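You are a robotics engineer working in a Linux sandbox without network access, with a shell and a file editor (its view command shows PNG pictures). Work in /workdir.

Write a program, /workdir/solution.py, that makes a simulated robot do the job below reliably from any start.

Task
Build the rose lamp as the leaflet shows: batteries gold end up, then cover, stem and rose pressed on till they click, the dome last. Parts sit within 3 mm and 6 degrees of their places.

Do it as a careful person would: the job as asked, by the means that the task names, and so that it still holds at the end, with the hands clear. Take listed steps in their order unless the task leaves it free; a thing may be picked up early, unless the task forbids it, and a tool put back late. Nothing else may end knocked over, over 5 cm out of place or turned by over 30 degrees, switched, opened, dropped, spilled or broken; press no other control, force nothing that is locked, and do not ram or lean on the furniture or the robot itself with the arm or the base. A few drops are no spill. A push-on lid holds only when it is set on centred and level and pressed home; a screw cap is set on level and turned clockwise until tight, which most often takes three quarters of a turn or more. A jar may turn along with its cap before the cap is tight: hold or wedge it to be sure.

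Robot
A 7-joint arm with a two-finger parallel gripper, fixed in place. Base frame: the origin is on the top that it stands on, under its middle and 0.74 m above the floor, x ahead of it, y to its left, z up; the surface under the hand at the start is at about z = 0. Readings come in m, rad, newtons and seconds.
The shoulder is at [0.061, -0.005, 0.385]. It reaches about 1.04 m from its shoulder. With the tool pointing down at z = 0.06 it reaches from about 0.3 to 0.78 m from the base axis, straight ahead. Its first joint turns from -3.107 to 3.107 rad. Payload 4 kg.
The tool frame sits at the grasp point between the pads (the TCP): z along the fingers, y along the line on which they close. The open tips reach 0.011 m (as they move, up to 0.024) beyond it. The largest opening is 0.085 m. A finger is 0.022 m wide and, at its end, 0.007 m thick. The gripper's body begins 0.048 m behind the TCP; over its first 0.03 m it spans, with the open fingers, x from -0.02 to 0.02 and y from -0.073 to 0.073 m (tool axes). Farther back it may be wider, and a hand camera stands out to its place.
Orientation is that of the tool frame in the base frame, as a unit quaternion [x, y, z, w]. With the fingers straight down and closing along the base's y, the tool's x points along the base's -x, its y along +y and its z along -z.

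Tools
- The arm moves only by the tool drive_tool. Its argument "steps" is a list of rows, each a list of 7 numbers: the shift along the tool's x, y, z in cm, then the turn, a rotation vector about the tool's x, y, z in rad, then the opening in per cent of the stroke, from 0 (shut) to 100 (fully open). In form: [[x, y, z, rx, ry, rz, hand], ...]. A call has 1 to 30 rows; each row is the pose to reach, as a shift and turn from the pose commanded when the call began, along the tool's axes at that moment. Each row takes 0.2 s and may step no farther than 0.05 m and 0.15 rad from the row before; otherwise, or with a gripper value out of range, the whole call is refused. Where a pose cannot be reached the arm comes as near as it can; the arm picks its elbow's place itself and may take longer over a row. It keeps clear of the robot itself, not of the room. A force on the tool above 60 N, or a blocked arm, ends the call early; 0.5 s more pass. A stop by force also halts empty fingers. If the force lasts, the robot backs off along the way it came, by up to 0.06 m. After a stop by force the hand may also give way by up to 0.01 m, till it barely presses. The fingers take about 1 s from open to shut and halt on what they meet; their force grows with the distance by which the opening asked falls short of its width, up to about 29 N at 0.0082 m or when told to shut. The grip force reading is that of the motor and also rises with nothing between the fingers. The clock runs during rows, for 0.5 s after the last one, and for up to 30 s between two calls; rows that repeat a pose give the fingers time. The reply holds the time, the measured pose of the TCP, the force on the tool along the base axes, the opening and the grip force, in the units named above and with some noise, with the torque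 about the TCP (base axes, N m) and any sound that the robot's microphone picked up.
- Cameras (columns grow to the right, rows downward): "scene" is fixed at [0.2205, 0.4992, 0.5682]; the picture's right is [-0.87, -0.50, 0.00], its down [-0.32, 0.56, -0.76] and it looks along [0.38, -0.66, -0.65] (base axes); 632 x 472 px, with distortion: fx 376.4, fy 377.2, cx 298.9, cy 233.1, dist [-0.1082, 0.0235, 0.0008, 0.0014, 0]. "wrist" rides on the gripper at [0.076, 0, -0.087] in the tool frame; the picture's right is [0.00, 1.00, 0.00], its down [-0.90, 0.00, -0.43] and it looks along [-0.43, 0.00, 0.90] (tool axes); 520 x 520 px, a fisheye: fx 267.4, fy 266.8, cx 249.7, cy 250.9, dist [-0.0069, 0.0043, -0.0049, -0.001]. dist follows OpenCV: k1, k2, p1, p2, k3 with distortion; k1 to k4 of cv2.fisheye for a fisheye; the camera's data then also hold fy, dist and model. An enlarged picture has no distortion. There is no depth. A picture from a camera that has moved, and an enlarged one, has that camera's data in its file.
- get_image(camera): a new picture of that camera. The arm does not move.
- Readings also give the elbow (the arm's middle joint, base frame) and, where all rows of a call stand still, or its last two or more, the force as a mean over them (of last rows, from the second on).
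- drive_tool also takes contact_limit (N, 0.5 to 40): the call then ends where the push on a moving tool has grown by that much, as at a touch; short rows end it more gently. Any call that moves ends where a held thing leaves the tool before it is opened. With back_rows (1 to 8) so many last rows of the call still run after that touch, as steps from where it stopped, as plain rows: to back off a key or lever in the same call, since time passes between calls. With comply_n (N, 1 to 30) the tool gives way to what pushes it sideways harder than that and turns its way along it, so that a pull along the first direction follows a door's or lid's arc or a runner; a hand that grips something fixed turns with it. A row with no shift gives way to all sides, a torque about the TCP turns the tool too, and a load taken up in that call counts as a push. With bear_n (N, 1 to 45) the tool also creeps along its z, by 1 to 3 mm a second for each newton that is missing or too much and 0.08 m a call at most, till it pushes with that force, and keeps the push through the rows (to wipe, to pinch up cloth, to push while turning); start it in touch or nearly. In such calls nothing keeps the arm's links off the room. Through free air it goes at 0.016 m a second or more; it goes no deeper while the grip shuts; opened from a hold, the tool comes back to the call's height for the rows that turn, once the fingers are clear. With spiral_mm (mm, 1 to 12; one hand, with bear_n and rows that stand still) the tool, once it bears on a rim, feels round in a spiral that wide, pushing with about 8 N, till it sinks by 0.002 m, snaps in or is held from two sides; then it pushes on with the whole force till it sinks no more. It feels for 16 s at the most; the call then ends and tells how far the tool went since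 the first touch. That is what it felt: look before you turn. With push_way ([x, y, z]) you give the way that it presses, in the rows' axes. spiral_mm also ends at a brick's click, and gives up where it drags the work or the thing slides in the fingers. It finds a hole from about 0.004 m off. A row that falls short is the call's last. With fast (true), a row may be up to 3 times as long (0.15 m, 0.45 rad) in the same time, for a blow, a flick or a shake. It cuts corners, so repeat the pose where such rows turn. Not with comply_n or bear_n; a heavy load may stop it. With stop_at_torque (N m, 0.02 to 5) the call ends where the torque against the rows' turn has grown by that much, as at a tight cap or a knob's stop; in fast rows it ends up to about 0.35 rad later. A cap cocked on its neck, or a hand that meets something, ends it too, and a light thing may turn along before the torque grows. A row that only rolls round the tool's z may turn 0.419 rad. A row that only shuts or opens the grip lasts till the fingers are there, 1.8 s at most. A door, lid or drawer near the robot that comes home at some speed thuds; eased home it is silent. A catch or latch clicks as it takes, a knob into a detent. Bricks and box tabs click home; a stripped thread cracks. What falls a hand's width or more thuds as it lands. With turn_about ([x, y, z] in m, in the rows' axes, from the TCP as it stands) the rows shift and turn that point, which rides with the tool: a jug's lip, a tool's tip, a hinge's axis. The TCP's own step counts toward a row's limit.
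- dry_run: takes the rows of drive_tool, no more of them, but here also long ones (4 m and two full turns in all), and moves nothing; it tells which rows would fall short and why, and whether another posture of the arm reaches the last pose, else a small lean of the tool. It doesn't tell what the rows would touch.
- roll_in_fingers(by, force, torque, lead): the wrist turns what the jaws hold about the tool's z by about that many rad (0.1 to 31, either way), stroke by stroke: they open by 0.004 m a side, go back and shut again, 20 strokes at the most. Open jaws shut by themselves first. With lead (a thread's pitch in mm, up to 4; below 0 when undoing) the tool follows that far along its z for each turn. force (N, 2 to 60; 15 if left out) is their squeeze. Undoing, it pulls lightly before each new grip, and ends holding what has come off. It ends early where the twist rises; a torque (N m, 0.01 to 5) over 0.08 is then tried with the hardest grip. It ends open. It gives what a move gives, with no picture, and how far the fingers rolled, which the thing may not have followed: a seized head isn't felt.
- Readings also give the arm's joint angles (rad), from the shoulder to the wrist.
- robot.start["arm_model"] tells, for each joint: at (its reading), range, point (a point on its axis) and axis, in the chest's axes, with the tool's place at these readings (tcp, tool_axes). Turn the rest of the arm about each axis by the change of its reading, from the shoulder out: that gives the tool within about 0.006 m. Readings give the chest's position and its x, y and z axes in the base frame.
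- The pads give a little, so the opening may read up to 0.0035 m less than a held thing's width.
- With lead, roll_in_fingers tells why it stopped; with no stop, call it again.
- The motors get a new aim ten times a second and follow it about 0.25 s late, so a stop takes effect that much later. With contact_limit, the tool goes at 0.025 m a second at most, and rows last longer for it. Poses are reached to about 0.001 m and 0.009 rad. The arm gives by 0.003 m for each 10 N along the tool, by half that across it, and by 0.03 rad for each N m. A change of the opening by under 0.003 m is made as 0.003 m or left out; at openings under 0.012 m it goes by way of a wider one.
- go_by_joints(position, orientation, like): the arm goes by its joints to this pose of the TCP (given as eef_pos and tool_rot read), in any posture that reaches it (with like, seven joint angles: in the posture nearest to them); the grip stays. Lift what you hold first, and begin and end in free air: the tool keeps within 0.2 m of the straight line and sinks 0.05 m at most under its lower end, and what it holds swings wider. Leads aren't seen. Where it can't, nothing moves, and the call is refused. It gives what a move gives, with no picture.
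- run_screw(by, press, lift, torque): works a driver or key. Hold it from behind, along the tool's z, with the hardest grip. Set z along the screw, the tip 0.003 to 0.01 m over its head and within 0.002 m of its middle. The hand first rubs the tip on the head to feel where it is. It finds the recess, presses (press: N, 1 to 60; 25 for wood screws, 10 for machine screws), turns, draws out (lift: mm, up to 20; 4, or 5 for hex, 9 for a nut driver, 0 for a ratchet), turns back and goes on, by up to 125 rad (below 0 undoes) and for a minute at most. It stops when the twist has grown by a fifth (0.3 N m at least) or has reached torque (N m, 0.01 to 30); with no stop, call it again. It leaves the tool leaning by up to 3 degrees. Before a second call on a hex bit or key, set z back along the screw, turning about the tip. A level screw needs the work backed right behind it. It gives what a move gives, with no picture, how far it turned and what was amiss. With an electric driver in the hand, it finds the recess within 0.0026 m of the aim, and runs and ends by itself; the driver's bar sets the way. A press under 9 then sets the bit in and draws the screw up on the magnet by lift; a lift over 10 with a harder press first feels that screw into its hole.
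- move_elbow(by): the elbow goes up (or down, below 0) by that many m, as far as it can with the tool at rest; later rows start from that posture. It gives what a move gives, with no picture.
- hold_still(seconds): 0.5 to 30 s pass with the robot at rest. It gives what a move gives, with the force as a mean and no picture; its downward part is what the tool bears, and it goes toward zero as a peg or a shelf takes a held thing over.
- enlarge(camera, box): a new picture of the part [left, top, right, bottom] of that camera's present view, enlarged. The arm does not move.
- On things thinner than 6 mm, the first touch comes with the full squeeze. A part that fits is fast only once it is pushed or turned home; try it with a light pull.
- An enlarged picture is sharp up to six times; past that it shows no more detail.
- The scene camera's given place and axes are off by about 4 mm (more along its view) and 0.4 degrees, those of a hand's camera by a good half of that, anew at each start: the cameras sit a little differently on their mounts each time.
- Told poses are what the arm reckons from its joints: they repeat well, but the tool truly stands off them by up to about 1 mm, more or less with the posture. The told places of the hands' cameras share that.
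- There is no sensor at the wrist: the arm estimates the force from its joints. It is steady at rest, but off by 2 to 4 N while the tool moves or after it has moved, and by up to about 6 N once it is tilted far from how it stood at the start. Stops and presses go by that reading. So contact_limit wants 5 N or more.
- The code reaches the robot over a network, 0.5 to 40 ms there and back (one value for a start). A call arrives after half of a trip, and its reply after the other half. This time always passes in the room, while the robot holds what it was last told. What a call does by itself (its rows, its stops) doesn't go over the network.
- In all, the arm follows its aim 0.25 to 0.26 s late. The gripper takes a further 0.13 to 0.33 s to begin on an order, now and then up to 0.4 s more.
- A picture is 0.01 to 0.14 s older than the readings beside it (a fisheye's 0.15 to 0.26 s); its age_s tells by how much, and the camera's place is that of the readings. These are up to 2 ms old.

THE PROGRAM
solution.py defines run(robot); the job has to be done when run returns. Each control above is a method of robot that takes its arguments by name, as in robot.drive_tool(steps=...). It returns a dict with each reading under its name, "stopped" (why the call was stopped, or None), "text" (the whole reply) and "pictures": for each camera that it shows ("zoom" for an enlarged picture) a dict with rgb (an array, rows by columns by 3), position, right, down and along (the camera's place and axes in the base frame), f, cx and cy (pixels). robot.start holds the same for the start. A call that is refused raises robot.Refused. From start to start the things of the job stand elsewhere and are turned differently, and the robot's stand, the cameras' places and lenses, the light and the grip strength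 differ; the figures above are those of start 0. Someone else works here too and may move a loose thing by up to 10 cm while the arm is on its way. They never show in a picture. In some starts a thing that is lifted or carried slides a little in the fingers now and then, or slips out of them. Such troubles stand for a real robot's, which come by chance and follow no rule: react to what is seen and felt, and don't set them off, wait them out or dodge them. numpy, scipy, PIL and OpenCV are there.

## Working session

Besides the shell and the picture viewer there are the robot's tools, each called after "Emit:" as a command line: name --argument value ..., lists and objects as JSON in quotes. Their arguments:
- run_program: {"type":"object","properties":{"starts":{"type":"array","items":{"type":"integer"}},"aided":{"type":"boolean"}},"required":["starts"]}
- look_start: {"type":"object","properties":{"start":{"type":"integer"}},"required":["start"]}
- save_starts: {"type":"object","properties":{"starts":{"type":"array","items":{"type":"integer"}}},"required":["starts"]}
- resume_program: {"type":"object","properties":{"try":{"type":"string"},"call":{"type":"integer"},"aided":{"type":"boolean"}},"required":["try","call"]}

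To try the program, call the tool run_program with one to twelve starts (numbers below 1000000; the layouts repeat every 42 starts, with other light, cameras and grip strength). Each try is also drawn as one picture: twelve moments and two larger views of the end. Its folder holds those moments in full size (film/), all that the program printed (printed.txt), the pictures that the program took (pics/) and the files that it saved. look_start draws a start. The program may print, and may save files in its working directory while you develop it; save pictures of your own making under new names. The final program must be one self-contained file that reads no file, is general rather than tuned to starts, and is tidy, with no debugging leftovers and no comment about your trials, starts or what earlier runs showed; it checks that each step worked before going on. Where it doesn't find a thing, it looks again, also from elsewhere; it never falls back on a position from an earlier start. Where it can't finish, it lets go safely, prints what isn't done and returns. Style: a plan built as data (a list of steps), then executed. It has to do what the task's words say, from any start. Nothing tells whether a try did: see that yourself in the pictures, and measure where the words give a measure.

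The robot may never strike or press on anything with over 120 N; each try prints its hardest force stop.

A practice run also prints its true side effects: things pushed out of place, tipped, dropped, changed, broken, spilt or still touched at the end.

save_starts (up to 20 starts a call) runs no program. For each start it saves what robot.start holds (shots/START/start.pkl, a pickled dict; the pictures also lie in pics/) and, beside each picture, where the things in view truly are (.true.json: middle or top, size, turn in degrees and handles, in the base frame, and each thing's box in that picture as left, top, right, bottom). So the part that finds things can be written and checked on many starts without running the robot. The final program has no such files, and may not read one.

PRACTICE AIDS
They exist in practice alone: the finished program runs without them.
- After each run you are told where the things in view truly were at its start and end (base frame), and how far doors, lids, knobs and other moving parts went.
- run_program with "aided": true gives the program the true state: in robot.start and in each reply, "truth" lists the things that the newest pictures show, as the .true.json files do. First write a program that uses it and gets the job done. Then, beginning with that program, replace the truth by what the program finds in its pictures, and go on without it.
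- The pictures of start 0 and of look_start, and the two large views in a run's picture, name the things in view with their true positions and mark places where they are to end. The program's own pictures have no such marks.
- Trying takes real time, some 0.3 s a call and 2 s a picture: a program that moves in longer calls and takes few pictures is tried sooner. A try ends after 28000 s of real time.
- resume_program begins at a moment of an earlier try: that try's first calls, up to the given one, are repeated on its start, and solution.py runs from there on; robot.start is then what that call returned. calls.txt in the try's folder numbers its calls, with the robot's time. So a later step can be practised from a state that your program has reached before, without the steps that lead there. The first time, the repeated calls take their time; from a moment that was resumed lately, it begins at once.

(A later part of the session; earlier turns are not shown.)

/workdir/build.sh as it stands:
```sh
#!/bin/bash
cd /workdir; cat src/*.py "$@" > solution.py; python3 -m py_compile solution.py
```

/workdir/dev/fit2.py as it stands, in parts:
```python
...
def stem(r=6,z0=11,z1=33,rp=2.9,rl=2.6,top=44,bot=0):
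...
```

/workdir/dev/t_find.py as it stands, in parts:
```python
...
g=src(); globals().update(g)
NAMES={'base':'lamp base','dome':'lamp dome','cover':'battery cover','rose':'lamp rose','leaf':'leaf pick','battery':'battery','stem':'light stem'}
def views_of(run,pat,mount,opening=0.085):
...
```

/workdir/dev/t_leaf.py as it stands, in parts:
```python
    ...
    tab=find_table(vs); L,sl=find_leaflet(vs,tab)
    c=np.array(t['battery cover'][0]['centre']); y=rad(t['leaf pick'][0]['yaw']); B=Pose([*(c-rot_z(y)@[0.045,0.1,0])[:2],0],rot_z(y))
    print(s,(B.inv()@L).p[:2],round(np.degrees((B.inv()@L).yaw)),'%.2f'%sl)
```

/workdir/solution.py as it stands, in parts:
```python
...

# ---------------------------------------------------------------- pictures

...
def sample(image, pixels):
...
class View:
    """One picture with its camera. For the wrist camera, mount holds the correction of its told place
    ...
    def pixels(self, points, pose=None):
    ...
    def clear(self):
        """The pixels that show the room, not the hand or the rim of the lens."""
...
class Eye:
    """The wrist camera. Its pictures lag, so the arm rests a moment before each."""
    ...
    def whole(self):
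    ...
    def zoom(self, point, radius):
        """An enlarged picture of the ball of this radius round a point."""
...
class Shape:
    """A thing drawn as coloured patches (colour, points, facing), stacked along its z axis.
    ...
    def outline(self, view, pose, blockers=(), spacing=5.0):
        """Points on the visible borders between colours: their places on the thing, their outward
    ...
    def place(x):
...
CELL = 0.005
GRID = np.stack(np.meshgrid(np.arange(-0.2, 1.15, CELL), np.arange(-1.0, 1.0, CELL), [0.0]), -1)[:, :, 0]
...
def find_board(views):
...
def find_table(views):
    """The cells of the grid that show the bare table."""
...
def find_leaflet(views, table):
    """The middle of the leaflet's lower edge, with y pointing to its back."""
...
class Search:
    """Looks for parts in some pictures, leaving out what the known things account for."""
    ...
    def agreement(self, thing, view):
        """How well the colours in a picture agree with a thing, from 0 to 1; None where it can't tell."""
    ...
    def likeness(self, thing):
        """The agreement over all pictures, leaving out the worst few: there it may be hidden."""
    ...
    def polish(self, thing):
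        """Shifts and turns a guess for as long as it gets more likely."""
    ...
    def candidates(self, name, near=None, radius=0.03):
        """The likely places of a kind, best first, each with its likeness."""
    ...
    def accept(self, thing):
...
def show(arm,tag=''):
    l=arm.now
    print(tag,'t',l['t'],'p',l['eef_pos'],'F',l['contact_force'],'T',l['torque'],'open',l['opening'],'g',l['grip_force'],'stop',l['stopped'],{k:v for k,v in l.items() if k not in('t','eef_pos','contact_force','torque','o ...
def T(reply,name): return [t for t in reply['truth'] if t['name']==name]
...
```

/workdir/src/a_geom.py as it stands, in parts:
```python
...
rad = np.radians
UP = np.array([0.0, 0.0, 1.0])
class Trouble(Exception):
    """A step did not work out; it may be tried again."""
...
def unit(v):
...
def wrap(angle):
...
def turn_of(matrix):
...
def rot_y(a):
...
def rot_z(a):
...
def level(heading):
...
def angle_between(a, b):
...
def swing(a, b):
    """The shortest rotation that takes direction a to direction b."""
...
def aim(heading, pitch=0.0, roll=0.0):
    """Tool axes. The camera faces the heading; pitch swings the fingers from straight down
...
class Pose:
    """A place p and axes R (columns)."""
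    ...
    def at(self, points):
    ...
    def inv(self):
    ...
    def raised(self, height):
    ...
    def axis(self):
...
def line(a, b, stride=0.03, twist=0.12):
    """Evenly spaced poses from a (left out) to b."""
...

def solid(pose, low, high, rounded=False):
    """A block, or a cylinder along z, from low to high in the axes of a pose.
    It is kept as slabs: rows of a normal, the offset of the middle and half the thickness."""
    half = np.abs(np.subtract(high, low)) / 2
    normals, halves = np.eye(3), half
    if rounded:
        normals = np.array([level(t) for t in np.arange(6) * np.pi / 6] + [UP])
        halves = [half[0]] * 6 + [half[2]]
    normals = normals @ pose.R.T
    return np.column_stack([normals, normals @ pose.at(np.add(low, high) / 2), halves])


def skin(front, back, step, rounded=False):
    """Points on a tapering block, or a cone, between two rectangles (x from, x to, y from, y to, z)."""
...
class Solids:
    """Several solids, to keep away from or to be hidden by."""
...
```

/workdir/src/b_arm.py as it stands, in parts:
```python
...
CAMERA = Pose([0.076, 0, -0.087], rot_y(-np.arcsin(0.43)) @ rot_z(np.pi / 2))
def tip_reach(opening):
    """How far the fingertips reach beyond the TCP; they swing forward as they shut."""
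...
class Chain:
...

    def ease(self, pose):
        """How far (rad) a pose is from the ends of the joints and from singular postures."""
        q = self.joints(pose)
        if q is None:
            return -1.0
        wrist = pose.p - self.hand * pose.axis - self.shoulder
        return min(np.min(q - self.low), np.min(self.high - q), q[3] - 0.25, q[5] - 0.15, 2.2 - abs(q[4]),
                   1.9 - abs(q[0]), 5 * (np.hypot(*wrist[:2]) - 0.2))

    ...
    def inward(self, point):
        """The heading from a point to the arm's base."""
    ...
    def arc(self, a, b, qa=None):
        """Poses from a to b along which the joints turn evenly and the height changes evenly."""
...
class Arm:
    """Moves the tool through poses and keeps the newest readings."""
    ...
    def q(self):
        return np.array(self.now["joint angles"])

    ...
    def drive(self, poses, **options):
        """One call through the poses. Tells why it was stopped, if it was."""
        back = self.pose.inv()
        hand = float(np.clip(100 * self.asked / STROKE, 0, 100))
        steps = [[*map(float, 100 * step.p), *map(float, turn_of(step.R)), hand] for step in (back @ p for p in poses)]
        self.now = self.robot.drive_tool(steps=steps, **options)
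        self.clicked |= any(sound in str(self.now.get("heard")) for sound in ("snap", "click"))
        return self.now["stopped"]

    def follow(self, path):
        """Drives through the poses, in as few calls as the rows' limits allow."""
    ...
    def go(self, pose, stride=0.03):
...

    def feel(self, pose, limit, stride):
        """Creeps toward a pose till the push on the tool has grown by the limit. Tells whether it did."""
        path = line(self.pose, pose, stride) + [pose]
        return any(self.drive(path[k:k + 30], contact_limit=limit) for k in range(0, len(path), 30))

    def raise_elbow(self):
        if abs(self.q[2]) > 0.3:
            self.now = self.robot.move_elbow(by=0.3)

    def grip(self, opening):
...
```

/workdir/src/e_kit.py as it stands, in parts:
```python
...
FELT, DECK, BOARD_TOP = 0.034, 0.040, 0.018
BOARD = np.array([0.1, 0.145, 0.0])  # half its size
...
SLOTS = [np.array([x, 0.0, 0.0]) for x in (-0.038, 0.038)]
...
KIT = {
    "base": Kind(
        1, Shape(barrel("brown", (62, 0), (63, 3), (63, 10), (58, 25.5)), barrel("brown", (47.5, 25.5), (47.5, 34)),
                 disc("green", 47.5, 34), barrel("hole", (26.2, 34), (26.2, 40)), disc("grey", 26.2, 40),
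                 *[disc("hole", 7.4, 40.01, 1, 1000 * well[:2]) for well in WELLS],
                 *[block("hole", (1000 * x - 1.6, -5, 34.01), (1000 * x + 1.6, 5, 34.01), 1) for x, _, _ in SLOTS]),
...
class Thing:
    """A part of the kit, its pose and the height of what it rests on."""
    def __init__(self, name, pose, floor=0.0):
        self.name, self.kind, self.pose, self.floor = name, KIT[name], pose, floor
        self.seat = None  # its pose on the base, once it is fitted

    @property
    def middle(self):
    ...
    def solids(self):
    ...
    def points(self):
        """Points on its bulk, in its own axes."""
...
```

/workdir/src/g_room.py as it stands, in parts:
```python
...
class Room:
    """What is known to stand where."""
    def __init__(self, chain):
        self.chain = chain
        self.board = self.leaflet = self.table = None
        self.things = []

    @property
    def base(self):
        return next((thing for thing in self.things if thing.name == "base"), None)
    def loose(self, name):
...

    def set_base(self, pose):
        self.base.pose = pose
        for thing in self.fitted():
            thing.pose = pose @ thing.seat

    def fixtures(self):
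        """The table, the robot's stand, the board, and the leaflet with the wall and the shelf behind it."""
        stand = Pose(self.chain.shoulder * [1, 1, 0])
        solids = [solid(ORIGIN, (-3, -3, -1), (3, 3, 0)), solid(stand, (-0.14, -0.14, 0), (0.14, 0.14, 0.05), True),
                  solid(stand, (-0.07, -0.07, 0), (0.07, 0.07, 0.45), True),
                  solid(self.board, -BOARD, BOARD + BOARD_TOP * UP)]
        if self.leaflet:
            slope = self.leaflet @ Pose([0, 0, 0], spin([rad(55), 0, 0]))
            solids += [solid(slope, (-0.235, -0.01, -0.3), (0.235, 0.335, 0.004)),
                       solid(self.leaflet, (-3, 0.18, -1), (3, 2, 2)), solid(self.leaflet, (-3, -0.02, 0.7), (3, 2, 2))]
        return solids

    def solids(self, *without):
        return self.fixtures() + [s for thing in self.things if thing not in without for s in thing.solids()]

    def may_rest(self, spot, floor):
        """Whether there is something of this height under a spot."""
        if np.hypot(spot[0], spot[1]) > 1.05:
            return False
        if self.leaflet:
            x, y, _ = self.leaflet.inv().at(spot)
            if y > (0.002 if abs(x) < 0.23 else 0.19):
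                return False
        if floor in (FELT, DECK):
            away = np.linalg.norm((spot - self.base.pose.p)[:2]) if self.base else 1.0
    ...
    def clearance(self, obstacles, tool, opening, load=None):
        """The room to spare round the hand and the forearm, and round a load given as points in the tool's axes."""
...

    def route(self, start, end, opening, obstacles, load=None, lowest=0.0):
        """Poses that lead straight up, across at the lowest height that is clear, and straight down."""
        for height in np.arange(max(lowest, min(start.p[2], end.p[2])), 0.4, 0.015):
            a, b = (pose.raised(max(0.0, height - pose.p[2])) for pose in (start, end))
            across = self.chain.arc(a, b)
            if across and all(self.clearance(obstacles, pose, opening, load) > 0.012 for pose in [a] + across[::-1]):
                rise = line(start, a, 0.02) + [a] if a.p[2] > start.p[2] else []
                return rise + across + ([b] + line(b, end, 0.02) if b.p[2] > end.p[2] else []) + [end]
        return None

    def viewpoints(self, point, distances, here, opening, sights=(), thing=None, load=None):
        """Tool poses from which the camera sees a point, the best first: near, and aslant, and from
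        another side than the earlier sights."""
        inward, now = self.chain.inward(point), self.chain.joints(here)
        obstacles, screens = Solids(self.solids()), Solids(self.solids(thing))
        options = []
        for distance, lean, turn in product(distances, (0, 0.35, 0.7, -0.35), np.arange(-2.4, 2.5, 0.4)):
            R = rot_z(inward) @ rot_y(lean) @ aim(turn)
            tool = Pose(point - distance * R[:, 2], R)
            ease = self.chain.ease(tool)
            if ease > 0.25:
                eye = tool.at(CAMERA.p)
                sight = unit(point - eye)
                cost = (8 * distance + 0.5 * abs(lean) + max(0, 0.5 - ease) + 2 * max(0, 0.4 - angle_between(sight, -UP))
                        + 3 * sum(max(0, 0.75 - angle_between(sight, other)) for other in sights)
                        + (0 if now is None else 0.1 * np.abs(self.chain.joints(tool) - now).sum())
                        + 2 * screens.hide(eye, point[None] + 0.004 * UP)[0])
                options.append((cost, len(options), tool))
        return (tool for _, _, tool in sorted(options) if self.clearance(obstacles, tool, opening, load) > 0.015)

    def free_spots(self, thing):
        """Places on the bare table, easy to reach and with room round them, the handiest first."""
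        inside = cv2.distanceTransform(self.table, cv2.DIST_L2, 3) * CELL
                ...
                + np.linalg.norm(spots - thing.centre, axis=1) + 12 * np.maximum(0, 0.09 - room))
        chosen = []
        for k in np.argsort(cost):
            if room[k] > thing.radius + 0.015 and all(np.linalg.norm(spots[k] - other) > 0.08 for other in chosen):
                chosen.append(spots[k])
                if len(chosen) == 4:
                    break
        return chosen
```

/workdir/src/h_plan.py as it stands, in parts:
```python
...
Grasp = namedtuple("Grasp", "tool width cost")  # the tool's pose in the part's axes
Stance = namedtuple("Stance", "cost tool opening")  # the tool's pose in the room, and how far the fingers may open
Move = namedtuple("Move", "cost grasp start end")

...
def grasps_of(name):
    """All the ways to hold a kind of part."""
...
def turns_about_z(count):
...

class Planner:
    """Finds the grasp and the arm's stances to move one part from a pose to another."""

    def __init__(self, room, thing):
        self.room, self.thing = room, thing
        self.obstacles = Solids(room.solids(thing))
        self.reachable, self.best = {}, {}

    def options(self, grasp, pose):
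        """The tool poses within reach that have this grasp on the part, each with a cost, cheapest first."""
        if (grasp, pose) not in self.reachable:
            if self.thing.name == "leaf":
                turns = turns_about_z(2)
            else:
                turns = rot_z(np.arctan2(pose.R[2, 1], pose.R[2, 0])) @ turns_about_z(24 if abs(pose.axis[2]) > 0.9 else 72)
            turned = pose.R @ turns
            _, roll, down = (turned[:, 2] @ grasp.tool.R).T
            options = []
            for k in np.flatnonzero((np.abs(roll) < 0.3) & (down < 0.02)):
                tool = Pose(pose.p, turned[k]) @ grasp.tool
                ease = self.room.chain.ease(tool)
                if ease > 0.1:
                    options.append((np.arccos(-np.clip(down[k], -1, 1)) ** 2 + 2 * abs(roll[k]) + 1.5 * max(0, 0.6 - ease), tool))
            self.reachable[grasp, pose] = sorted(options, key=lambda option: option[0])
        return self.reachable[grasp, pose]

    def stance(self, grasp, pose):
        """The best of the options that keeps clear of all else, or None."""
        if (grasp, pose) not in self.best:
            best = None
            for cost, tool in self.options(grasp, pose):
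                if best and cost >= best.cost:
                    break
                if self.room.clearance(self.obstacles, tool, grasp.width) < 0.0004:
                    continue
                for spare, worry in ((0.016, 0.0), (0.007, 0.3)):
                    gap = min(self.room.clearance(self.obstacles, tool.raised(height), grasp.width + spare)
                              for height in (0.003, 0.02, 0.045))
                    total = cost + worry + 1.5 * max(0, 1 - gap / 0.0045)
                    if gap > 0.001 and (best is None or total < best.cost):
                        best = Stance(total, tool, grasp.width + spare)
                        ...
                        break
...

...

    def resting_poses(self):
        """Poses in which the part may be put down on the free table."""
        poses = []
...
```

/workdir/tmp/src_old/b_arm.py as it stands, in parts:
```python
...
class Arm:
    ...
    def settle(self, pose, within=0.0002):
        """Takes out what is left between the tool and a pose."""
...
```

View /workdir/tmp/a.png

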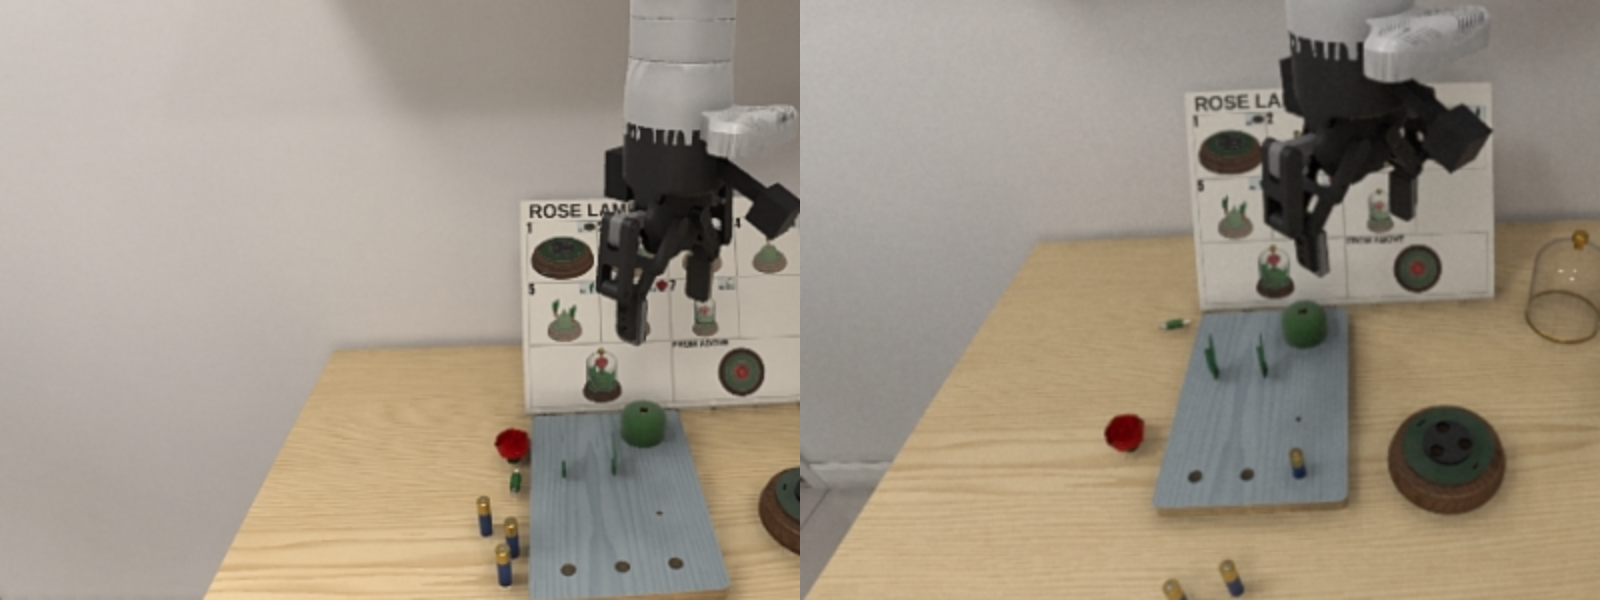

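```bash
cd /workdir && python3 - <<'EOF'
p='src/h_plan.py'; s=open(p).read()
a=s.index('class Planner:')
s=s[:a]+'''class Planner:
    """Finds the grasp and the arm's stances to move one part from a pose to another.
    It may reckon without another part, and with some slack where the fingers could brush past things."""

    def __init__(self, room, thing, without=None, slack=0.0):
        self.room, self.thing, self.slack = room, thing, slack
        self.obstacles = Solids(room.solids(thing, without))
        self.reachable, self.best = {}, {}

    def options(self, grasp, pose):
        """The tool poses within reach that have this grasp on the part, each with a cost, cheapest first."""
        if (grasp, pose) not in self.reachable:
            if self.thing.name == "leaf":
                turns = turns_about_z(2)
            else:
                count = 24 if abs(pose.axis[2]) > 0.9 else 72
                turns = rot_z(np.arctan2(pose.R[2, 1], pose.R[2, 0])) @ turns_about_z(count)
            turned = pose.R @ turns
            _, roll, down = (turned[:, 2] @ grasp.tool.R).T
            options = []
            for k in np.flatnonzero((np.abs(roll) < 0.3) & (down < 0.02)):
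                tool = Pose(pose.p, turned[k]) @ grasp.tool
                ease = self.room.chain.ease(tool)
                if ease > 0.1:
                    lean = angle_between(tool.axis, -UP)
                    options.append((lean ** 2 + 2 * abs(roll[k]) + 1.5 * max(0, 0.6 - ease) + 0.1 * max(0, 1.2 - ease), tool))
            self.reachable[grasp, pose] = sorted(options, key=lambda option: option[0])
        return self.reachable[grasp, pose]

    def stance(self, grasp, pose):
        """The best of the options that keeps clear of all else, or None."""
        if (grasp, pose) not in self.best:
            best = None
            for cost, tool in self.options(grasp, pose):
                if best and cost >= best.cost:
                    break
                if self.room.clearance(self.obstacles, tool, grasp.width) < -self.slack:
                    continue
                for spare, worry in ((0.016, 0.0), (0.007, 0.3)):
                    gap = min(self.room.clearance(self.obstacles, tool.raised(height), grasp.width + spare)
                              for height in (0.003, 0.02, HOP))
                    total = cost + worry + 1.5 * max(0, 1 - gap / 0.0045)
                    if gap > 0.001 - self.slack and (best is None or total < best.cost):
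                        best = Stance(total, tool, grasp.width + spare)
                    if gap > 0.004:
                        break
            self.best[grasp, pose] = best
        return self.best[grasp, pose]

    def move(self, start, end, limit=np.inf):
        """The cheapest move between two poses of the part (from None: as it is held) that costs less than the limit."""
        grasps, poses = (grasps_of(self.thing.name), [start, end]) if start else ([self.room.grasp], [end])
        bounds = [(grasp.cost + sum(self.options(grasp, pose)[0][0] for pose in poses), grasp)
                  for grasp in grasps if all(self.options(grasp, pose) for pose in poses)]
        best = None
        for bound, grasp in sorted(bounds, key=lambda pair: pair[0]):
            if bound < limit and all(self.stance(grasp, pose) for pose in poses):
                stances = [self.stance(grasp, pose) for pose in poses]
                cost = grasp.cost + sum(stance.cost for stance in stances)
                if cost < limit:
                    limit, best = cost, Move(cost, grasp, stances[0], end)
        return best

    def resting_poses(self):
        """Poses in which the part may be put down on the free table."""
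        poses = []
        for spot, (tilt, foot) in product(self.room.free_spots(self.thing), self.thing.kind.rests):
            for yaw in np.arange(12) * np.pi / 6 if tilt % 180 else [0]:
                R = rot_z(yaw) @ rot_y(rad(tilt))
                poses.append(Pose(spot + foot / 1000 * UP - R[:, 2] * [1, 1, 0] * self.thing.length / 2, R))
        return poses

    def next_move(self, seat):
        """Straight to the seat or, where there is none or that is too awkward, to a handy pose on the table."""
        start = None if self.thing is self.room.held else self.thing.pose
        best = seat and self.move(start, seat)
        limit = best.cost - 0.7 if best else np.inf
        if limit < 1.8:
            return best
        for rest in self.resting_poses():
            first = self.move(start, rest, limit)
            if first:
                second = seat and self.move(rest, seat, limit - first.cost)
                total = first.cost + (second.cost if second else 20 + 5 * angle_between(rest.axis, UP))
                if total < limit:
                    best, limit = first, total
        return best
'''
s=s.replace('''Move = namedtuple("Move", "cost grasp start end")''','''Move = namedtuple("Move", "cost grasp stance end")  # with the stance that comes next, and the part's pose at the end
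HOP = 0.04  # the hand comes down on a stance, and leaves it, from this height''')
open(p,'w').write(s)

p='src/g_room.py'; s=open(p).read()
s=s.replace('''        self.things = []

''','''        self.things = []
        self.held = self.grasp = None

''',1)
s=s.replace('''    def set_base(self, pose):''','''    def missing(self, name):
        return KIT[name].count - sum(thing.name == name for thing in self.things)

    def forget(self, thing):
        """Drops a thing that isn't where it was. What is fitted comes back with the base."""
        self.things.remove(thing)

    def set_base(self, pose):''')
s=s.replace('''    def solids(self, *without):
        return self.fixtures() + [s for thing in self.things if thing not in without for s in thing.solids()]
''','''    def solids(self, *without):
        standing = [thing for thing in self.things if thing not in (self.held, *without)]
        return self.fixtures() + [s for thing in standing for s in thing.solids()]

    def screens(self, thing):
        """The solids that may hide a thing."""
        return self.solids(thing, *[other for other in self.things if other.name == "dome"])[3:]

    def load(self):
        """Points on what is held, in the tool's axes."""
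        return self.grasp.tool.inv().at(self.held.points()) if self.held else None
''')
a=s.index('    def route('); b=s.index('    def viewpoints(')
s=s[:a]+'''    def ascent(self, pose, height):
        """Poses that lead up to a height, drawn toward the arm's base where its reach runs out."""
        path = [pose]
        for step in line(pose, pose.raised(height - pose.p[2]), 0.02) if height > pose.p[2] else []:
            pose = pose.raised(step.p[2] - pose.p[2])
            while self.chain.stretch(pose) > 0.986:
                pose = pose.moved(0.002 * level(self.chain.inward(pose.p)))
            path.append(pose)
        return path

    def route(self, start, end, opening, lowest=0.0):
        """Poses that lead up, across at the lowest height that is clear, and down again."""
        obstacles, load = Solids(self.solids()), self.load()
        for height in np.arange(max(lowest, min(start.p[2], end.p[2])), 0.4, 0.015):
            up, down = self.ascent(start, height), self.ascent(end, height)[::-1]
            across = self.chain.arc(up[-1], down[0])
            if across and all(self.clearance(obstacles, pose, opening, load) > 0.012 for pose in up[-1:] + across[::-1]):
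                return (up[1:] + up[-1:] if up[1:] else []) + across + down + down[1:][-1:]
        return None

'''+s[b:]
s=s.replace('''    def viewpoints(self, point, distances, here, opening, sights=(), thing=None, load=None):''','''    def viewpoints(self, point, distances, here, opening, sights=(), thing=None):''')
s=s.replace('''        obstacles, screens = Solids(self.solids()), Solids(self.solids(thing))''','''        obstacles, screens, load = Solids(self.solids()), Solids(self.screens(thing)), self.load()''')
open(p,'w').write(s)

p='src/b_arm.py'; s=open(p).read()
s=s.replace('''    def ease(self, pose):''','''    def stretch(self, pose):
        """The share of the arm's length that a pose takes."""
        return np.linalg.norm(pose.p - self.hand * pose.axis - self.shoulder) / (self.upper + self.fore)

    def ease(self, pose):''')
s=s.replace('''    def feel(self, pose, limit, stride):''','''    def settle(self, pose):
        """Goes to a pose nearby as exactly as the arm can."""
        self.go(pose, 0.01)
        for _ in range(3):
            if np.linalg.norm(self.pose.p - pose.p) > 0.0003:
                self.follow([pose] * 2)

    def bear(self, force, **options):
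        """Pushes straight down with this force for a while."""
        way = [float(x) for x in -self.pose.R[2]]
        return self.drive([self.pose] * 10, bear_n=force, push_way=way, **options)

    def feel(self, pose, limit, stride):''')
open(p,'w').write(s)

p='src/e_kit.py'; s=open(p).read()
s=s.replace('''        self.seat = None  # its pose on the base, once it is fitted
''','''        self.seat = None  # its pose on the base, once it is fitted
        self.measured = False
''')
s=s.replace('''WELLS = ''','''BOARD_SHAPE = Shape(*[(colour, skin((-0.1, 0.1, -0.145, 0.145, z), (-0.1, 0.1, -0.145, 0.145, BOARD_TOP), 0.025), 0)
                      for colour, z in (("plywood", 0.0), ("board", BOARD_TOP))])
WELLS = ''',1)
open(p,'w').write(s)
EOF
cat > src/i_scout.py <<'EOF'


# ---------------------------------------------------------------- looking round

HIGH = 0.19  # at this height the empty hand passes over every part, wherever that stands
NARROW = 0.016  # fingers that are open this far hide little


class Scout:
    """Takes the hand through the room and keeps what is known of the room true."""

    def __init__(self, robot):
        self.arm = Arm(robot)
        self.eye = Eye(self.arm)
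        self.room = Room(self.arm.chain)
        self.calibrated = False

    def travel(self, goal, lowest=0.0):
        arm = self.arm
        path = self.room.route(arm.pose, goal, arm.opening, lowest)
        if path is None:
            raise Trouble("no clear way leads there")
        arm.follow(path)
        if arm.raise_elbow() or np.linalg.norm(arm.pose.p - goal.p) > 0.002:
            arm.go(goal)
        if np.linalg.norm(arm.pose.p - goal.p) > 0.005 or angle_between(arm.pose.R[0], goal.R[0]) > 0.05:
            raise Trouble("the arm did not get there")

    def visit(self, point, distances, sights=(), thing=None, lowest=0.0):
        """Goes to where the camera sees a point. Gives the line of sight, or None where there is no such place."""
        arm = self.arm
        for tool, _ in zip(self.room.viewpoints(point, distances, arm.pose, arm.opening, sights, thing), range(8)):
            if tool.p[2] >= lowest and self.room.route(arm.pose, tool, arm.opening, lowest):
                self.travel(tool, lowest)
                return unit(point - tool.at(CAMERA.p))
        return None

    def masked(self, view):
        """A picture in which what is held counts as part of the hand."""
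        room = self.room
        if room.held:
            room.held.pose = self.arm.pose @ room.grasp.tool.inv()
            view.hand += room.held.solids()
        return view

    def overviews(self, spots):
        """Whole pictures from high over some spots."""
        views = []
        for spot in spots:
            if self.visit(spot * [1, 1, 0], (0.22, 0.27, 0.32), lowest=HIGH) is not None:
                views.append(self.masked(self.eye.whole()))
        return views

    def close_views(self, thing, point, radius, count=2):
        """Enlarged pictures of the place round a point, from different sides."""
        views, sights = [], []
        for k in range(count):
            distances = (0.19, 0.24) if k == 2 else (0.075, 0.1, 0.13, 0.17, 0.22)
            far = np.linalg.norm((self.arm.pose.p - point)[:2]) > 0.15
            if far:
                self.visit(point * [1, 1, 0], (0.22, 0.27, 0.32), lowest=HIGH)
            sight = self.visit(point, distances, sights, thing)
            if sight is not None:
                sights.append(sight)
                views.append(self.masked(self.eye.zoom(point, radius)))
        if not views:
            raise Trouble("the %s can't be seen from anywhere" % thing.name)
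        return views

    def find_fixtures(self):
        """Finds the table, the board and the leaflet, keeping above the leaflet and below the shelf."""
        arm, room, chain = self.arm, self.room, self.arm.chain
        pictures = arm.robot.start["pictures"]
        board, score = find_board([View(pictures["scene"]), self.eye.view(pictures["wrist"])])
        bearing = chain.inward(board.p if score > 0.5 else arm.pose.p) + np.pi
        arm.asked = NARROW
        views = []
        for reach, turns in ((0.5, (-0.25, 0.0, 0.25)), (0.38, (0.8, 0.4, -0.4, -0.8))):
            for turn in turns:
                spot = chain.shoulder * [1, 1, 0] + reach * level(bearing + turn) + 0.29 * UP
                station = Pose(spot, aim(chain.inward(spot) - 1.2 * np.sign(turn)))
                arm.follow(chain.arc(arm.pose, station, arm.q) + [station])
                arm.raise_elbow()
                views.append(self.eye.whole())
            room.table = find_table(views)
            (room.board, score), (room.leaflet, other) = find_board(views), find_leaflet(views, room.table)
            if min(score, other) > 0.55:
                return views
        raise Trouble("the parts board and the leaflet are not to be seen")

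    def place_board(self, views):
        room = self.room
        blockers = [s for thing in room.things if thing is not room.held for s in thing.solids()]
        for again in (False, True):
            pose, score = find_board(views) if again else (room.board, 1.0)
            pose, share = fit_outline(BOARD_SHAPE, pose, views, [0.005, 0.005, 1e-5, 1e-5, 1e-5, 0.03], blockers=blockers)
            if score > 0.55 and share > 0.4:
                room.board = pose
                return

    def search(self, views, thing=None):
        return Search(self.room, views, [other for other in self.room.things if other not in (thing, self.room.held)])

    def refit(self, thing, views, reach=0.005, mount=None):
        """Corrects the pose of a resting thing by its outline. Gives the share of the outline that is seen."""
        turns = thing.name in ("base", "leaf") or abs(thing.pose.axis[2]) < 0.95
        leeway = [0.004, 0.004, 0.0004, 1e-4, 1e-4, (0.03 if thing.name == "base" else 0.15) if turns else 1e-4]
        pose, share = fit_outline(thing.kind.shape, thing.pose, views, leeway, Pose(thing.centre), reach,
                                  self.room.screens(thing), mount)
        if thing.name == "base":
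            self.room.set_base(pose)
        thing.pose = pose
        return share

    def turn_base(self, views):
        """Finds how the base is turned, by its empty wells and slots and by what stands in the others."""
        room, search = self.room, Search(self.room, views, [])
        fitted = room.fitted()
        covered = any(thing.name == "cover" for thing in fitted)
        holes = [well + DECK * UP for well in WELLS if not covered] + [slot + FELT * UP for slot in SLOTS]
        holes = [hole for hole in holes if all(np.linalg.norm((hole - thing.seat.p)[:2]) > 0.005 for thing in fitted)]
        shown = [thing for thing in fitted if thing.name == "leaf" or (thing.name == "battery" and not covered)]

        def score(yaw):
            pose = Pose(room.base.pose.p, rot_z(yaw))
            dark = sum(sample(view.colour("hole"), view.pixels(pose.at(holes))[None]).sum() for view in views) if holes else 0
            return dark / len(views) + sum(search.likeness(Thing(thing.name, pose @ thing.seat)) for thing in shown)

        yaws = rad(np.arange(0, 360, 2))
        scores = np.array([score(yaw) for yaw in yaws])
        scores = sum(np.roll(scores, k) for k in (-2, -1, 0, 1, 2))
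        room.set_base(Pose(room.base.pose.p, rot_z(yaws[scores.argmax()])))

    def turn_stem(self, stem, views):
        """Puts a lying stem the right way round: its light is paler than its plug."""
        ends = [stem.pose.at(np.linspace(*span, 8)[:, None] * UP) for span in ((0.003, 0.009), (0.035, 0.041))]
        plug, light = (np.mean([np.median(sample(view.rgb, view.pixels(end)[None])) for view in views]) for end in ends)
        if plug > light:
            stem.pose = stem.pose @ Pose(stem.length * UP, rot_y(np.pi))

    def measure(self, thing):
        """Looks closely at a thing and corrects its pose. One that isn't there is forgotten."""
        first = thing.name == "base" and not self.calibrated
        views = self.close_views(thing, thing.centre, thing.radius + 0.015, 4 if first else 2)
        search = self.search(views, thing)
        score, found = max([search.polish(thing)] + search.candidates(thing.name, thing.middle), key=lambda pair: pair[0])
        if score < 0.35:
            self.room.forget(thing)
            return False
        thing.pose, thing.floor, thing.measured = found.pose, found.floor, True
        if thing.name == "base":
            self.refit(thing, views, 0.008)
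            self.turn_base(views)
        self.refit(thing, views, mount=self.eye.mount if first else None)
        self.calibrated |= first
        if thing.name == "stem" and abs(thing.pose.axis[2]) < 0.7:
            self.turn_stem(thing, views)
        return True

    def find_missing(self, views):
        """Adds the parts that the pictures show and the room lacks, and looks closely at the doubtful ones."""
        room, search, doubtful = self.room, self.search(views), []
        for name in KIT:
            for score, thing in search.candidates(name) if room.missing(name) else []:
                apart = all(Solids(other.solids()).gap(thing.middle[None])[0] > 0.004
                            for other in room.things if other.seat is None and other is not room.held)
                if score > 0.3 and apart and room.missing(name):
                    room.things.append(thing)
                    search.accept(thing)
                    if score < 0.45 or name == "base":
                        doubtful.append(thing)
        for thing in doubtful:
            self.measure(thing)

    def take_stock(self, views=()):
        """Checks that the board and every part are where they were, and looks for whatever isn't."""
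        room = self.room
        resting = [thing for thing in room.things if thing.seat is None and thing is not room.held]
        if resting:
            views = self.overviews(spread([room.board.p] + [thing.centre for thing in resting], 0.2))
            self.place_board(views)
        for thing in resting:
            search = self.search(views, thing)
            if max((search.agreement(thing, view) or 0 for view in views), default=0) < 0.25:
                self.measure(thing)
        corners = room.board.at([[x * BOARD[0], y * BOARD[1], 0] for x, y in ((1, 1), (1, -1), (-1, -1), (-1, 1))])
        for spots in (corners, room.table_spots(0.25), room.table_spots(0.17)):
            if not any(map(room.missing, KIT)):
                break
            views = [*views, *self.overviews(spots)][-16:]
            self.find_missing(views)
EOF
cat > src/j_job.py <<'EOF'


# ---------------------------------------------------------------- the job

# gates:  the heights above its seat at which the part's foot passes into something narrow
# forces: the pushes (N) that are tried in turn to bring it home
Step = namedtuple("Step", "title part seat gates forces clicks")

PLAN = [
    *[Step("stand battery %d in its well, gold end up" % (k + 1), "battery", Pose(well + 0.006 * UP), (0.034,), (7,), False)
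      for k, well in enumerate(WELLS)],
    Step("press the cover on", "cover", Pose(FELT * UP), (0.023, 0.006), (16, 20, 24), True),
    Step("press the stem on", "stem", Pose(0.060 * UP), (0.011,), (14, 18, 22), True),
    *[Step("push leaf %d into its slot" % (k + 1), "leaf", Pose(slot + 0.022 * UP), (0.012,), (9, 12), False)
      for k, slot in enumerate(SLOTS)],
    Step("press the rose on", "rose", Pose(0.093 * UP), (0.011,), (14, 18, 22), True),
    Step("set the dome over it all", "dome", Pose(0.027 * UP), (0.108, 0.007), (5,), False),
]


class Builder:
    """Carries out the steps of the plan."""

    def __init__(self, robot):
        self.scout = Scout(robot)
        self.arm, self.eye, self.room = self.scout.arm, self.scout.eye, self.scout.room

    def seat(self, step):
        if self.room.base is None:
            raise Trouble("the base is not to be found")
        return self.room.base.pose @ step.seat

    def fetch(self, step):
        """Picks up a part for a step or, where it can't be got at, the part that is in the way."""
        room, seat = self.room, self.seat(step)

        def effort(thing):
            move = Planner(room, thing).move(thing.pose, seat)
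            return move.cost if move else np.inf

        if not room.loose(step.part):
            raise Trouble("no %s is to be found" % step.part)
        thing = min(room.loose(step.part), key=effort)
        near = [other for other in room.things if other.seat is None and other is not thing
                and np.linalg.norm(other.centre - thing.centre) < other.radius + thing.radius + 0.03]
        if not all(self.scout.measure(other) for other in [other for other in near if not other.measured] + [thing]):
            raise Trouble("a part is no longer where it was")
        for slack in (0.0, 0.0015, 0.003):
            move = Planner(room, thing, slack=slack).next_move(seat)
            if move:
                return self.pick(thing, move)
            for other in near:
                if other.name not in ("base", "leaf") and Planner(room, thing, other, slack).next_move(seat):
                    move = Planner(room, other, slack=slack).next_move(None)
                    if move:
                        return self.pick(other, move)
        raise Trouble("the %s can't be got at" % step.part)

    def pick(self, thing, move):
        arm, room, scout = self.arm, self.room, self.scout
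        hold, before = move.stance.tool.inv() @ thing.pose, thing.centre
        scout.travel(move.stance.tool.raised(HOP))
        arm.grip(move.stance.opening)
        views = [self.eye.zoom(thing.centre, thing.radius + 0.01)]
        scout.refit(thing, views, 0.003)
        there = scout.search(views, thing).agreement(thing, views[0])
        if np.linalg.norm(thing.centre - before) > 0.004 or (there is not None and there < 0.25):
            raise Trouble("the %s is no longer where it was" % thing.name)
        tool = thing.pose @ hold.inv()
        arm.settle(tool.raised(HOP - 0.01))
        arm.feel(tool, 7, 0.002)
        if arm.pose.p[2] > tool.p[2] + 0.002:
            raise Trouble("the fingers met something beside the %s" % thing.name)
        miss = arm.pose.inv() @ tool
        width = arm.grip(0.0)
        if not max(0.001, move.grasp.width - 0.005) < width < move.grasp.width + 0.004:
            arm.grip(move.stance.opening)
            raise Trouble("the fingers did not shut on the %s" % thing.name)
        hold = Pose(miss.p * [1, 0, 1], rot_y(turn_of(miss.R)[1])) @ hold
        room.held, room.grasp = thing, Grasp(hold.inv(), move.grasp.width, 0.0)
        arm.follow(room.ascent(arm.pose, arm.pose.p[2] + HOP, 0.005)[1:])

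    def check_hold(self, view):
        """Corrects how the part sits in the fingers, where it may have slid or turned."""
        room, tool = self.room, self.arm.pose
        thing = room.held
        pads = tool @ Pose([0, 0, tip_reach(room.grasp.width) - 0.008])
        held = tool @ room.grasp.tool.inv()
        pose, share = fit_outline(thing.kind.shape, held, [view], [0.001, 0.0003, 0.001, 0.005, 0.02, 0.005], pads, 0.004,
                                  room.screens(thing))
        thing.pose, room.grasp = pose, room.grasp._replace(tool=pose.inv() @ tool)

    def tool_for(self, target, near):
        """The tool pose, close to a given one, that brings the held part to a target."""
        hold = self.room.grasp.tool.inv()
        R = swing((near @ hold).axis, target.axis) @ near.R
        if self.room.held.name == "leaf":
            R = rot_z(wrap(2 * (target.yaw - Pose(UP, R @ hold.R).yaw)) / 2) @ R
        return Pose(target.p - R @ hold.p, R)

    def line_up(self, step, tool):
        """Looks at the base and the held part together. Gives the tool's pose with the part in its seat."""
        room, scout = self.room, self.scout
        before = room.base.pose
        view = self.eye.zoom(before.at((step.seat.p + FELT * UP) / 2), 0.075)
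        self.check_hold(view)
        share = scout.refit(room.base, [scout.masked(view)], 0.004)
        if share < 0.3 or np.linalg.norm(room.base.pose.p - before.p) > 0.004:
            room.set_base(before)
            scout.measure(room.base)
            raise Trouble("the base is no longer where it was")
        goal = self.tool_for(self.seat(step), tool)
        if np.linalg.norm(goal.p - tool.p) > 0.005 or angle_between(goal.axis, tool.axis) > 0.08:
            raise Trouble("the %s has slid in the fingers" % step.part)
        return goal

    def insert(self, step, stance):
        """Lowers the held part into its seat and pushes it home. Tells whether it clicked."""
        arm, tool = self.arm, stance.tool
        self.scout.travel(tool.raised(step.gates[0] + 0.02))
        for gate in step.gates:
            if gate == step.gates[0]:
                tool = self.line_up(step, tool)
            if arm.feel(tool.raised(gate + 0.004), 7, 0.002):
                raise Trouble("the %s met something on its way down" % step.part)
            tool = self.line_up(step, tool)
            arm.settle(tool.raised(gate + 0.003))
        arm.clicked = False
        arm.feel(tool.raised(-0.001), 9, 0.001)
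        if arm.pose.p[2] > tool.p[2] + max(gate - 0.003, gate / 2):
            arm.bear(step.forces[0], spiral_mm=4)
        for force in step.forces:
            if not arm.clicked and (step.clicks or arm.pose.p[2] > tool.p[2] + 0.001):
                arm.bear(force)
        if not arm.clicked and arm.pose.p[2] > tool.p[2] + max(0.004, gate / 3):
            raise Trouble("the %s does not go in" % step.part)
        return arm.clicked

    def release(self, opening):
        arm, room = self.arm, self.room
        room.held.pose = arm.pose @ room.grasp.tool.inv()
        room.held = room.grasp = None
        arm.grip(opening)
        self.back_off()

    def back_off(self):
        """Goes straight up from the work and narrows the empty fingers."""
        arm = self.arm
        if arm.pose.p[2] < 0.25:
            arm.follow(self.room.ascent(arm.pose, arm.pose.p[2] + HOP, 0.01)[1:])
        if self.room.held is None:
            arm.asked = NARROW

    def put_down(self, move):
        arm, thing = self.arm, self.room.held
        tool = move.stance.tool
        self.scout.travel(tool.raised(HOP))
        self.check_hold(self.eye.zoom(arm.pose.at(self.room.grasp.tool.inv().at([0, 0, thing.length / 2])), thing.radius + 0.01))
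        tool = self.tool_for(move.end, tool)
        arm.feel(tool.raised(0.006), 7, 0.003) or arm.feel(tool.raised(-0.002), 5, 0.0007)
        self.release(move.stance.opening)
        thing.pose, thing.floor, thing.measured = move.end, 0.0, False

    def press_down(self, step, thing):
        """Presses on a part's top with the shut fingers till it clicks."""
        arm = self.arm
        top = Grasp(Pose([0, 0, thing.length + tip_reach(0)], aim(0)), 0.0, 0.0)
        stance = Planner(self.room, thing).stance(top, self.seat(step))
        if stance:
            self.scout.travel(stance.tool.raised(0.025))
            arm.grip(0.0)
            arm.feel(stance.tool.raised(-0.002), 9, 0.001)
            for force in (*step.forces, 30):
                if not arm.clicked:
                    arm.bear(force)
            self.back_off()
        return arm.clicked

    def is_seated(self, step, thing):
        """Looks whether a part sits within 3 mm and 6 degrees of its place."""
        room, scout = self.room, self.scout
        views = scout.close_views(thing, (thing.centre + room.base.centre) / 2, 0.075 + 0.2 * thing.length)
        scout.refit(room.base, views, 0.004)
        seat = thing.pose
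        leeway = [0.002, 0.002, 0.002, 0.04, 0.04, 0.04 if thing.name == "leaf" else 1e-4]
        pose, share = fit_outline(thing.kind.shape, seat, views, leeway, seat, 0.006, room.screens(thing))
        seen = Thing(thing.name, pose)
        off, tilt = np.linalg.norm(seen.centre - thing.centre), angle_between(pose.axis, UP)
        if share > 0.25 and off < 0.003 and tilt < rad(6):
            return True
        thing.pose = pose
        return False

    def deliver(self, step):
        """Takes the held part to its seat or, for a new grasp, to the table. Tells whether the step is done."""
        room = self.room
        thing = room.held
        seat = self.seat(step) if thing.name == step.part else None
        move = Planner(room, thing, slack=0.002).next_move(seat)
        if move is None:
            raise Trouble("there is no place for the %s as it is held" % thing.name)
        if move.end is not seat:
            self.put_down(move)
            return False
        clicked = self.insert(step, move.stance)
        self.release(move.stance.opening)
        thing.seat, thing.pose = step.seat, self.seat(step)
        if step.clicks and not clicked:
            clicked = self.press_down(step, thing)
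        if (self.is_seated(step, thing) and not step.clicks) or (step.clicks and clicked):
            thing.pose = self.seat(step)
            return True
        thing.seat = None
        raise Trouble("the %s does not sit right" % thing.name)

    def recover(self):
        """After a mishap: finds out whether the hand still holds its part, and gets clear of the work."""
        arm, room = self.arm, self.room
        arm.drive([arm.pose] * 4)
        if room.held and arm.opening < room.grasp.width / 2:
            room.forget(room.held)
            room.held = room.grasp = None
        self.back_off()

    def perform(self, step):
        for _ in range(10):
            try:
                self.scout.take_stock()
                if self.room.held is None:
                    self.fetch(step)
                if self.deliver(step):
                    return
            except Trouble as trouble:
                print("%s: %s" % (step.title, trouble))
                self.recover()
        raise Trouble("it failed too often")

    def let_go(self):
        """Puts down what is still held and takes the hand well clear."""
        arm, room = self.arm, self.room
        if room.held:
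            move = Planner(room, room.held, slack=0.003).next_move(None)
            if move:
                self.put_down(move)
        if arm.pose.p[2] < 0.25:
            arm.follow(room.ascent(arm.pose, 0.25)[1:])


def run(robot):
    builder, to_do = Builder(robot), list(PLAN)
    try:
        builder.scout.take_stock(builder.scout.find_fixtures())
        while to_do:
            builder.perform(to_do[0])
            print("Done:", to_do.pop(0).title)
    except (Trouble, robot.Refused) as trouble:
        print("Stopped: %s. Not done: %s." % (trouble, "; ".join(step.title for step in to_do)))
    try:
        builder.let_go()
    except (Trouble, robot.Refused) as trouble:
        print("The hand could not get clear: %s." % trouble)
EOF
python3 - <<'EOF'
p='/workdir/src/g_room.py'; s=open(p).read()
s=s.replace('''    def ascent(self, pose, height):''','''    def ascent(self, pose, height, stride=0.02):''').replace("pose.raised(height - pose.p[2]), 0.02)","pose.raised(height - pose.p[2]), stride)")
s=s.replace('''    def free_spots(self, thing):''','''    def table_spots(self, apart):
        """Spots all over the table, as far as the arm reaches."""
        inside = cv2.distanceTransform(self.table, cv2.DIST_L2, 3) * CELL > 0.05
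        away = np.linalg.norm((GRID - self.chain.shoulder)[..., :2], axis=2)
        spots = spread(GRID[::4, ::4][(inside & (away > 0.3) & (away < 0.8))[::4, ::4]], apart)
        return sorted(spots, key=lambda spot: wrap(self.chain.inward(spot) + np.pi))

    def free_spots(self, thing):''')
s=s.replace('''        chosen = []
        for k in np.argsort(cost):
            if room[k] > thing.radius + 0.015 and all(np.linalg.norm(spots[k] - other) > 0.08 for other in chosen):
                chosen.append(spots[k])
                if len(chosen) == 4:
                    break
        return chosen
''','''        return spread([spots[k] for k in np.argsort(cost) if room[k] > thing.radius + 0.015][:80], 0.08)[:4]
''')
open(p,'w').write(s)
p='/workdir/src/a_geom.py'; s=open(p).read()
s=s.replace('''def solid(pose''','''def spread(spots, apart):
    """Those of the spots that lie this far from all that were taken before them."""
    taken = []
    for spot in spots:
        if all(np.linalg.norm((spot - other)[:2]) > apart for other in taken):
            taken.append(spot)
    return taken


def solid(pose''',1)
open(p,'w').write(s)
p='/workdir/src/b_arm.py'; s=open(p).read()
s=s.replace('''        if abs(self.q[2]) > 0.3:
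            self.now = self.robot.move_elbow(by=0.3)
''','''        """Brings the elbow back up if it has drifted aside. Tells whether it had."""
        drifted = abs(self.q[2]) > 0.3
        if drifted:
            self.now = self.robot.move_elbow(by=0.3)
        return drifted
''')
open(p,'w').write(s)
EOF
cat > dev/hooks.py <<'EOF'

# ---- development hooks
import time, traceback, pickle, os
np.set_printoptions(precision=1,suppress=True,linewidth=170)
NAMES={'base':'lamp base','dome':'lamp dome','cover':'battery cover','rose':'lamp rose','leaf':'leaf pick','battery':'battery','stem':'light stem'}
LOG=open('log.txt','w'); G={'truth':[],'n':0,'t0':time.time(),'pics':0}
def log(*a): print('[%d p%d %.0f/%.0fs]'%(G['n'],G['pics'],G.get('t',0),time.time()-G['t0']),*a,file=LOG,flush=True)
def err(th):
    c=[t for t in G['truth'] if t['name']==NAMES[th.name]]
    if not c: return ''
    t=min(c,key=lambda t:np.linalg.norm(th.centre-t['centre']))
    return 'err%s tilt %.0f/%s yaw %.0f/%s'%(1000*(th.centre-t['centre']),np.degrees(angle_between(th.pose.axis,UP)),t['tilt'],np.degrees(th.pose.yaw if abs(th.pose.axis[2])>.7 else np.arctan2(*th.pose.axis[1::-1])),t['yaw'])
class Spy:
    def __init__(s,r): s.r=r; s.start=r.start; s.Refused=r.Refused; G['truth']=r.start.get('truth',[])
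    def __getattr__(s,n):
        f=getattr(s.r,n)
        def g(**k):
            r=f(**k); G['n']+=1; G['t']=r.get('t',G.get('t'))
            if r.get('pictures'): G['pics']+=1
            if r.get('pictures') and 'truth' in r: G['truth']=r['truth']
            o={a:b for a,b in k.items() if a not in('steps','push_way')}
            if n=='move_elbow' or n=='drive_tool' and (o or r['stopped'] or r.get('heard')):
                if 'contact_limit' not in o or r['stopped'] or r.get('heard'):
                    log('     ',n,o,'p',1000*np.array(r['eef_pos']),'F',r['contact_force'],'op %.1f'%(1000*r['opening']),r['stopped'],r.get('heard') or '', r['joint angles'] if n=='move_elbow' else '', r['text'][-200:].replace('\n',' ') if 'spiral_mm' in o else '')
            return r
        return g
def hook(cls,name,after=None,before=None):
    f=getattr(cls,name)
    def g(self,*a,**k):
        b=before(self,*a,**k) if before else None
        r=f(self,*a,**k)
        if after: after(self,r,b,*a,**k)
        return r
    setattr(cls,name,g)
_fit=fit_outline
def fit_outline(shape,pose,views,*a,**k):
    p,s=_fit(shape,pose,views,*a,**k); G['share']=s; G['fit']=(pose,p); G.setdefault('fits',[]).append((G['pics'],[n for n in KIT if KIT[n].shape is shape],pose.p,pose.R,p.p,p.R,s,len(views),views[0].mount.copy())); return p,s
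def st(s,room): return 'c%.1f lean %.0f roll %.0f ease %.2f op %.0f'%(s.cost,np.degrees(angle_between(s.tool.axis,-UP)),np.degrees(s.tool.R[2,1]),room.chain.ease(s.tool),1000*s.opening)
def moved(): a,b=G['fit']; return 'share %.2f moved %s rot %s'%(G['share'],1000*(b.p-a.p),np.degrees(turn_of(b.R@a.R.T)))
hook(Scout,'measure',lambda s,r,b,th: log('  measure',th.name,r,'floor',th.floor,'share %.2f'%G.get('share',0),err(th),1000*s.eye.mount if th.name=='base' else ''))
hook(Scout,'find_missing',lambda s,r,b,v: log('  found',len(v),[(t.name,np.round(1000*t.centre).astype(int).tolist()) for t in s.room.things if t not in b],'missing',[n for n in KIT if s.room.missing(n)]),lambda s,v:list(s.room.things))
hook(Scout,'place_board',lambda s,r,b,v: log('  board',len(v),moved()))
hook(Scout,'find_fixtures',lambda s,r,b: log('fixtures',1000*s.room.board.p,np.degrees(s.room.board.yaw),1000*(s.room.board.inv()@s.room.leaflet).p))
hook(Builder,'pick',lambda s,r,b,th,m: log('  picked: last look',moved(),'op %.1f'%(1000*s.arm.opening),'g',s.arm.now['grip_force']),lambda s,th,m: log('  pick',th.name,'w%.0f'%(1000*m.grasp.width),st(m.stance,s.room),'to',1000*m.end.p))
hook(Builder,'check_hold',lambda s,r,b,v: log('   hold share %.2f'%G['share'],'moved',1000*(s.room.grasp.tool.inv().p-b.p),'rot',np.degrees(turn_of(s.room.grasp.tool.inv().R@b.R.T)),err(s.room.held)),lambda s,v:s.room.grasp.tool.inv())
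hook(Builder,'line_up',lambda s,r,b,step,tool: (G.update(tool=r),log('   base',moved(),err(s.room.base))))
hook(Builder,'insert',lambda s,r,b,step,x: log('  inserted',r,'left',1000*(s.arm.pose.p-G['tool'].p),'F',s.arm.now['contact_force']),lambda s,step,x: log('  insert',st(x,s.room)))
hook(Builder,'put_down',None,lambda s,m: log('  put down',st(m.stance,s.room),1000*m.end.p,m.end.axis))
hook(Builder,'is_seated',lambda s,r,b,step,th: log('  seated',r,moved(),err(th)))
hook(Builder,'recover',None,lambda s: log('TROUBLE',sys.exc_info()[1]))
hook(Builder,'perform',None,lambda s,step: log('STEP',step.title))
import sys, builtins
def print(*a,**k):
    if 'file' in k or not str(a[0]).startswith('Done'): builtins.print(*a,**k)
_run=run
def run(robot):
    try: _run(Spy(robot))
    finally:
        log('end'); pickle.dump(G.get('fits'),open('fits.pkl','wb'))
EOF
./build.sh dev/hooks.py && wc -l solution.py
```

```text
1708 solution.py
```

Emit:
run_program --starts '[8]' --aided true

```text
start 8: the program ran to its end; ended at 1253 s after 794 calls; force stops 0; side effects: none; picture: runs/012_start8/film.png
truly, at the start (base frame, m): lamp base middle [0.335, 0.173, 0.02], turned 4.0 degrees; battery middle [0.599, 0.414, 0.025], turned 151.0 degrees; battery middle [0.412, 0.43, 0.025], turned -96.0 degrees; battery middle [0.447, 0.352, 0.025], turned 88.0 degrees; leaf pick middle [0.64, 0.286, 0.042], turned -135.0 degrees; leaf pick middle [0.598, 0.244, 0.042], turned -135.0 degrees; lamp dome middle [0.401, -0.036, 0.072], turned -125.0 degrees; battery cover middle [0.615, 0.163, 0.037], turned -135.0 degrees; light stem middle [0.516, 0.262, 0.029], turned -135.0 degrees; lamp rose middle [0.574, 0.467, 0.02], turned -168.0 degrees; rose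 lamp leaflet middle [0.693, 0.007, 0.133], turned -135.0 degrees
truly, at the end (base frame, m): lamp base middle [0.337, 0.175, 0.02], turned 3.0 degrees; leaf pick middle [0.375, 0.177, 0.058], turned -177.0 degrees; leaf pick middle [0.298, 0.173, 0.058], turned 3.0 degrees; lamp dome middle [0.337, 0.175, 0.099], turned -96.0 degrees; battery cover middle [0.337, 0.175, 0.053], turned -47.0 degrees; light stem middle [0.337, 0.175, 0.082], turned -169.0 degrees; lamp rose middle [0.337, 0.175, 0.113], turned -63.0 degrees; lamp parts board middle [0.576, 0.265, 0.009], turned -135.0 degrees; rose lamp leaflet middle [0.693, 0.007, 0.133], turned -135.0 degrees
press the cover on: the fingers did not shut on the cover
press the cover on: the cover is no longer where it was
```

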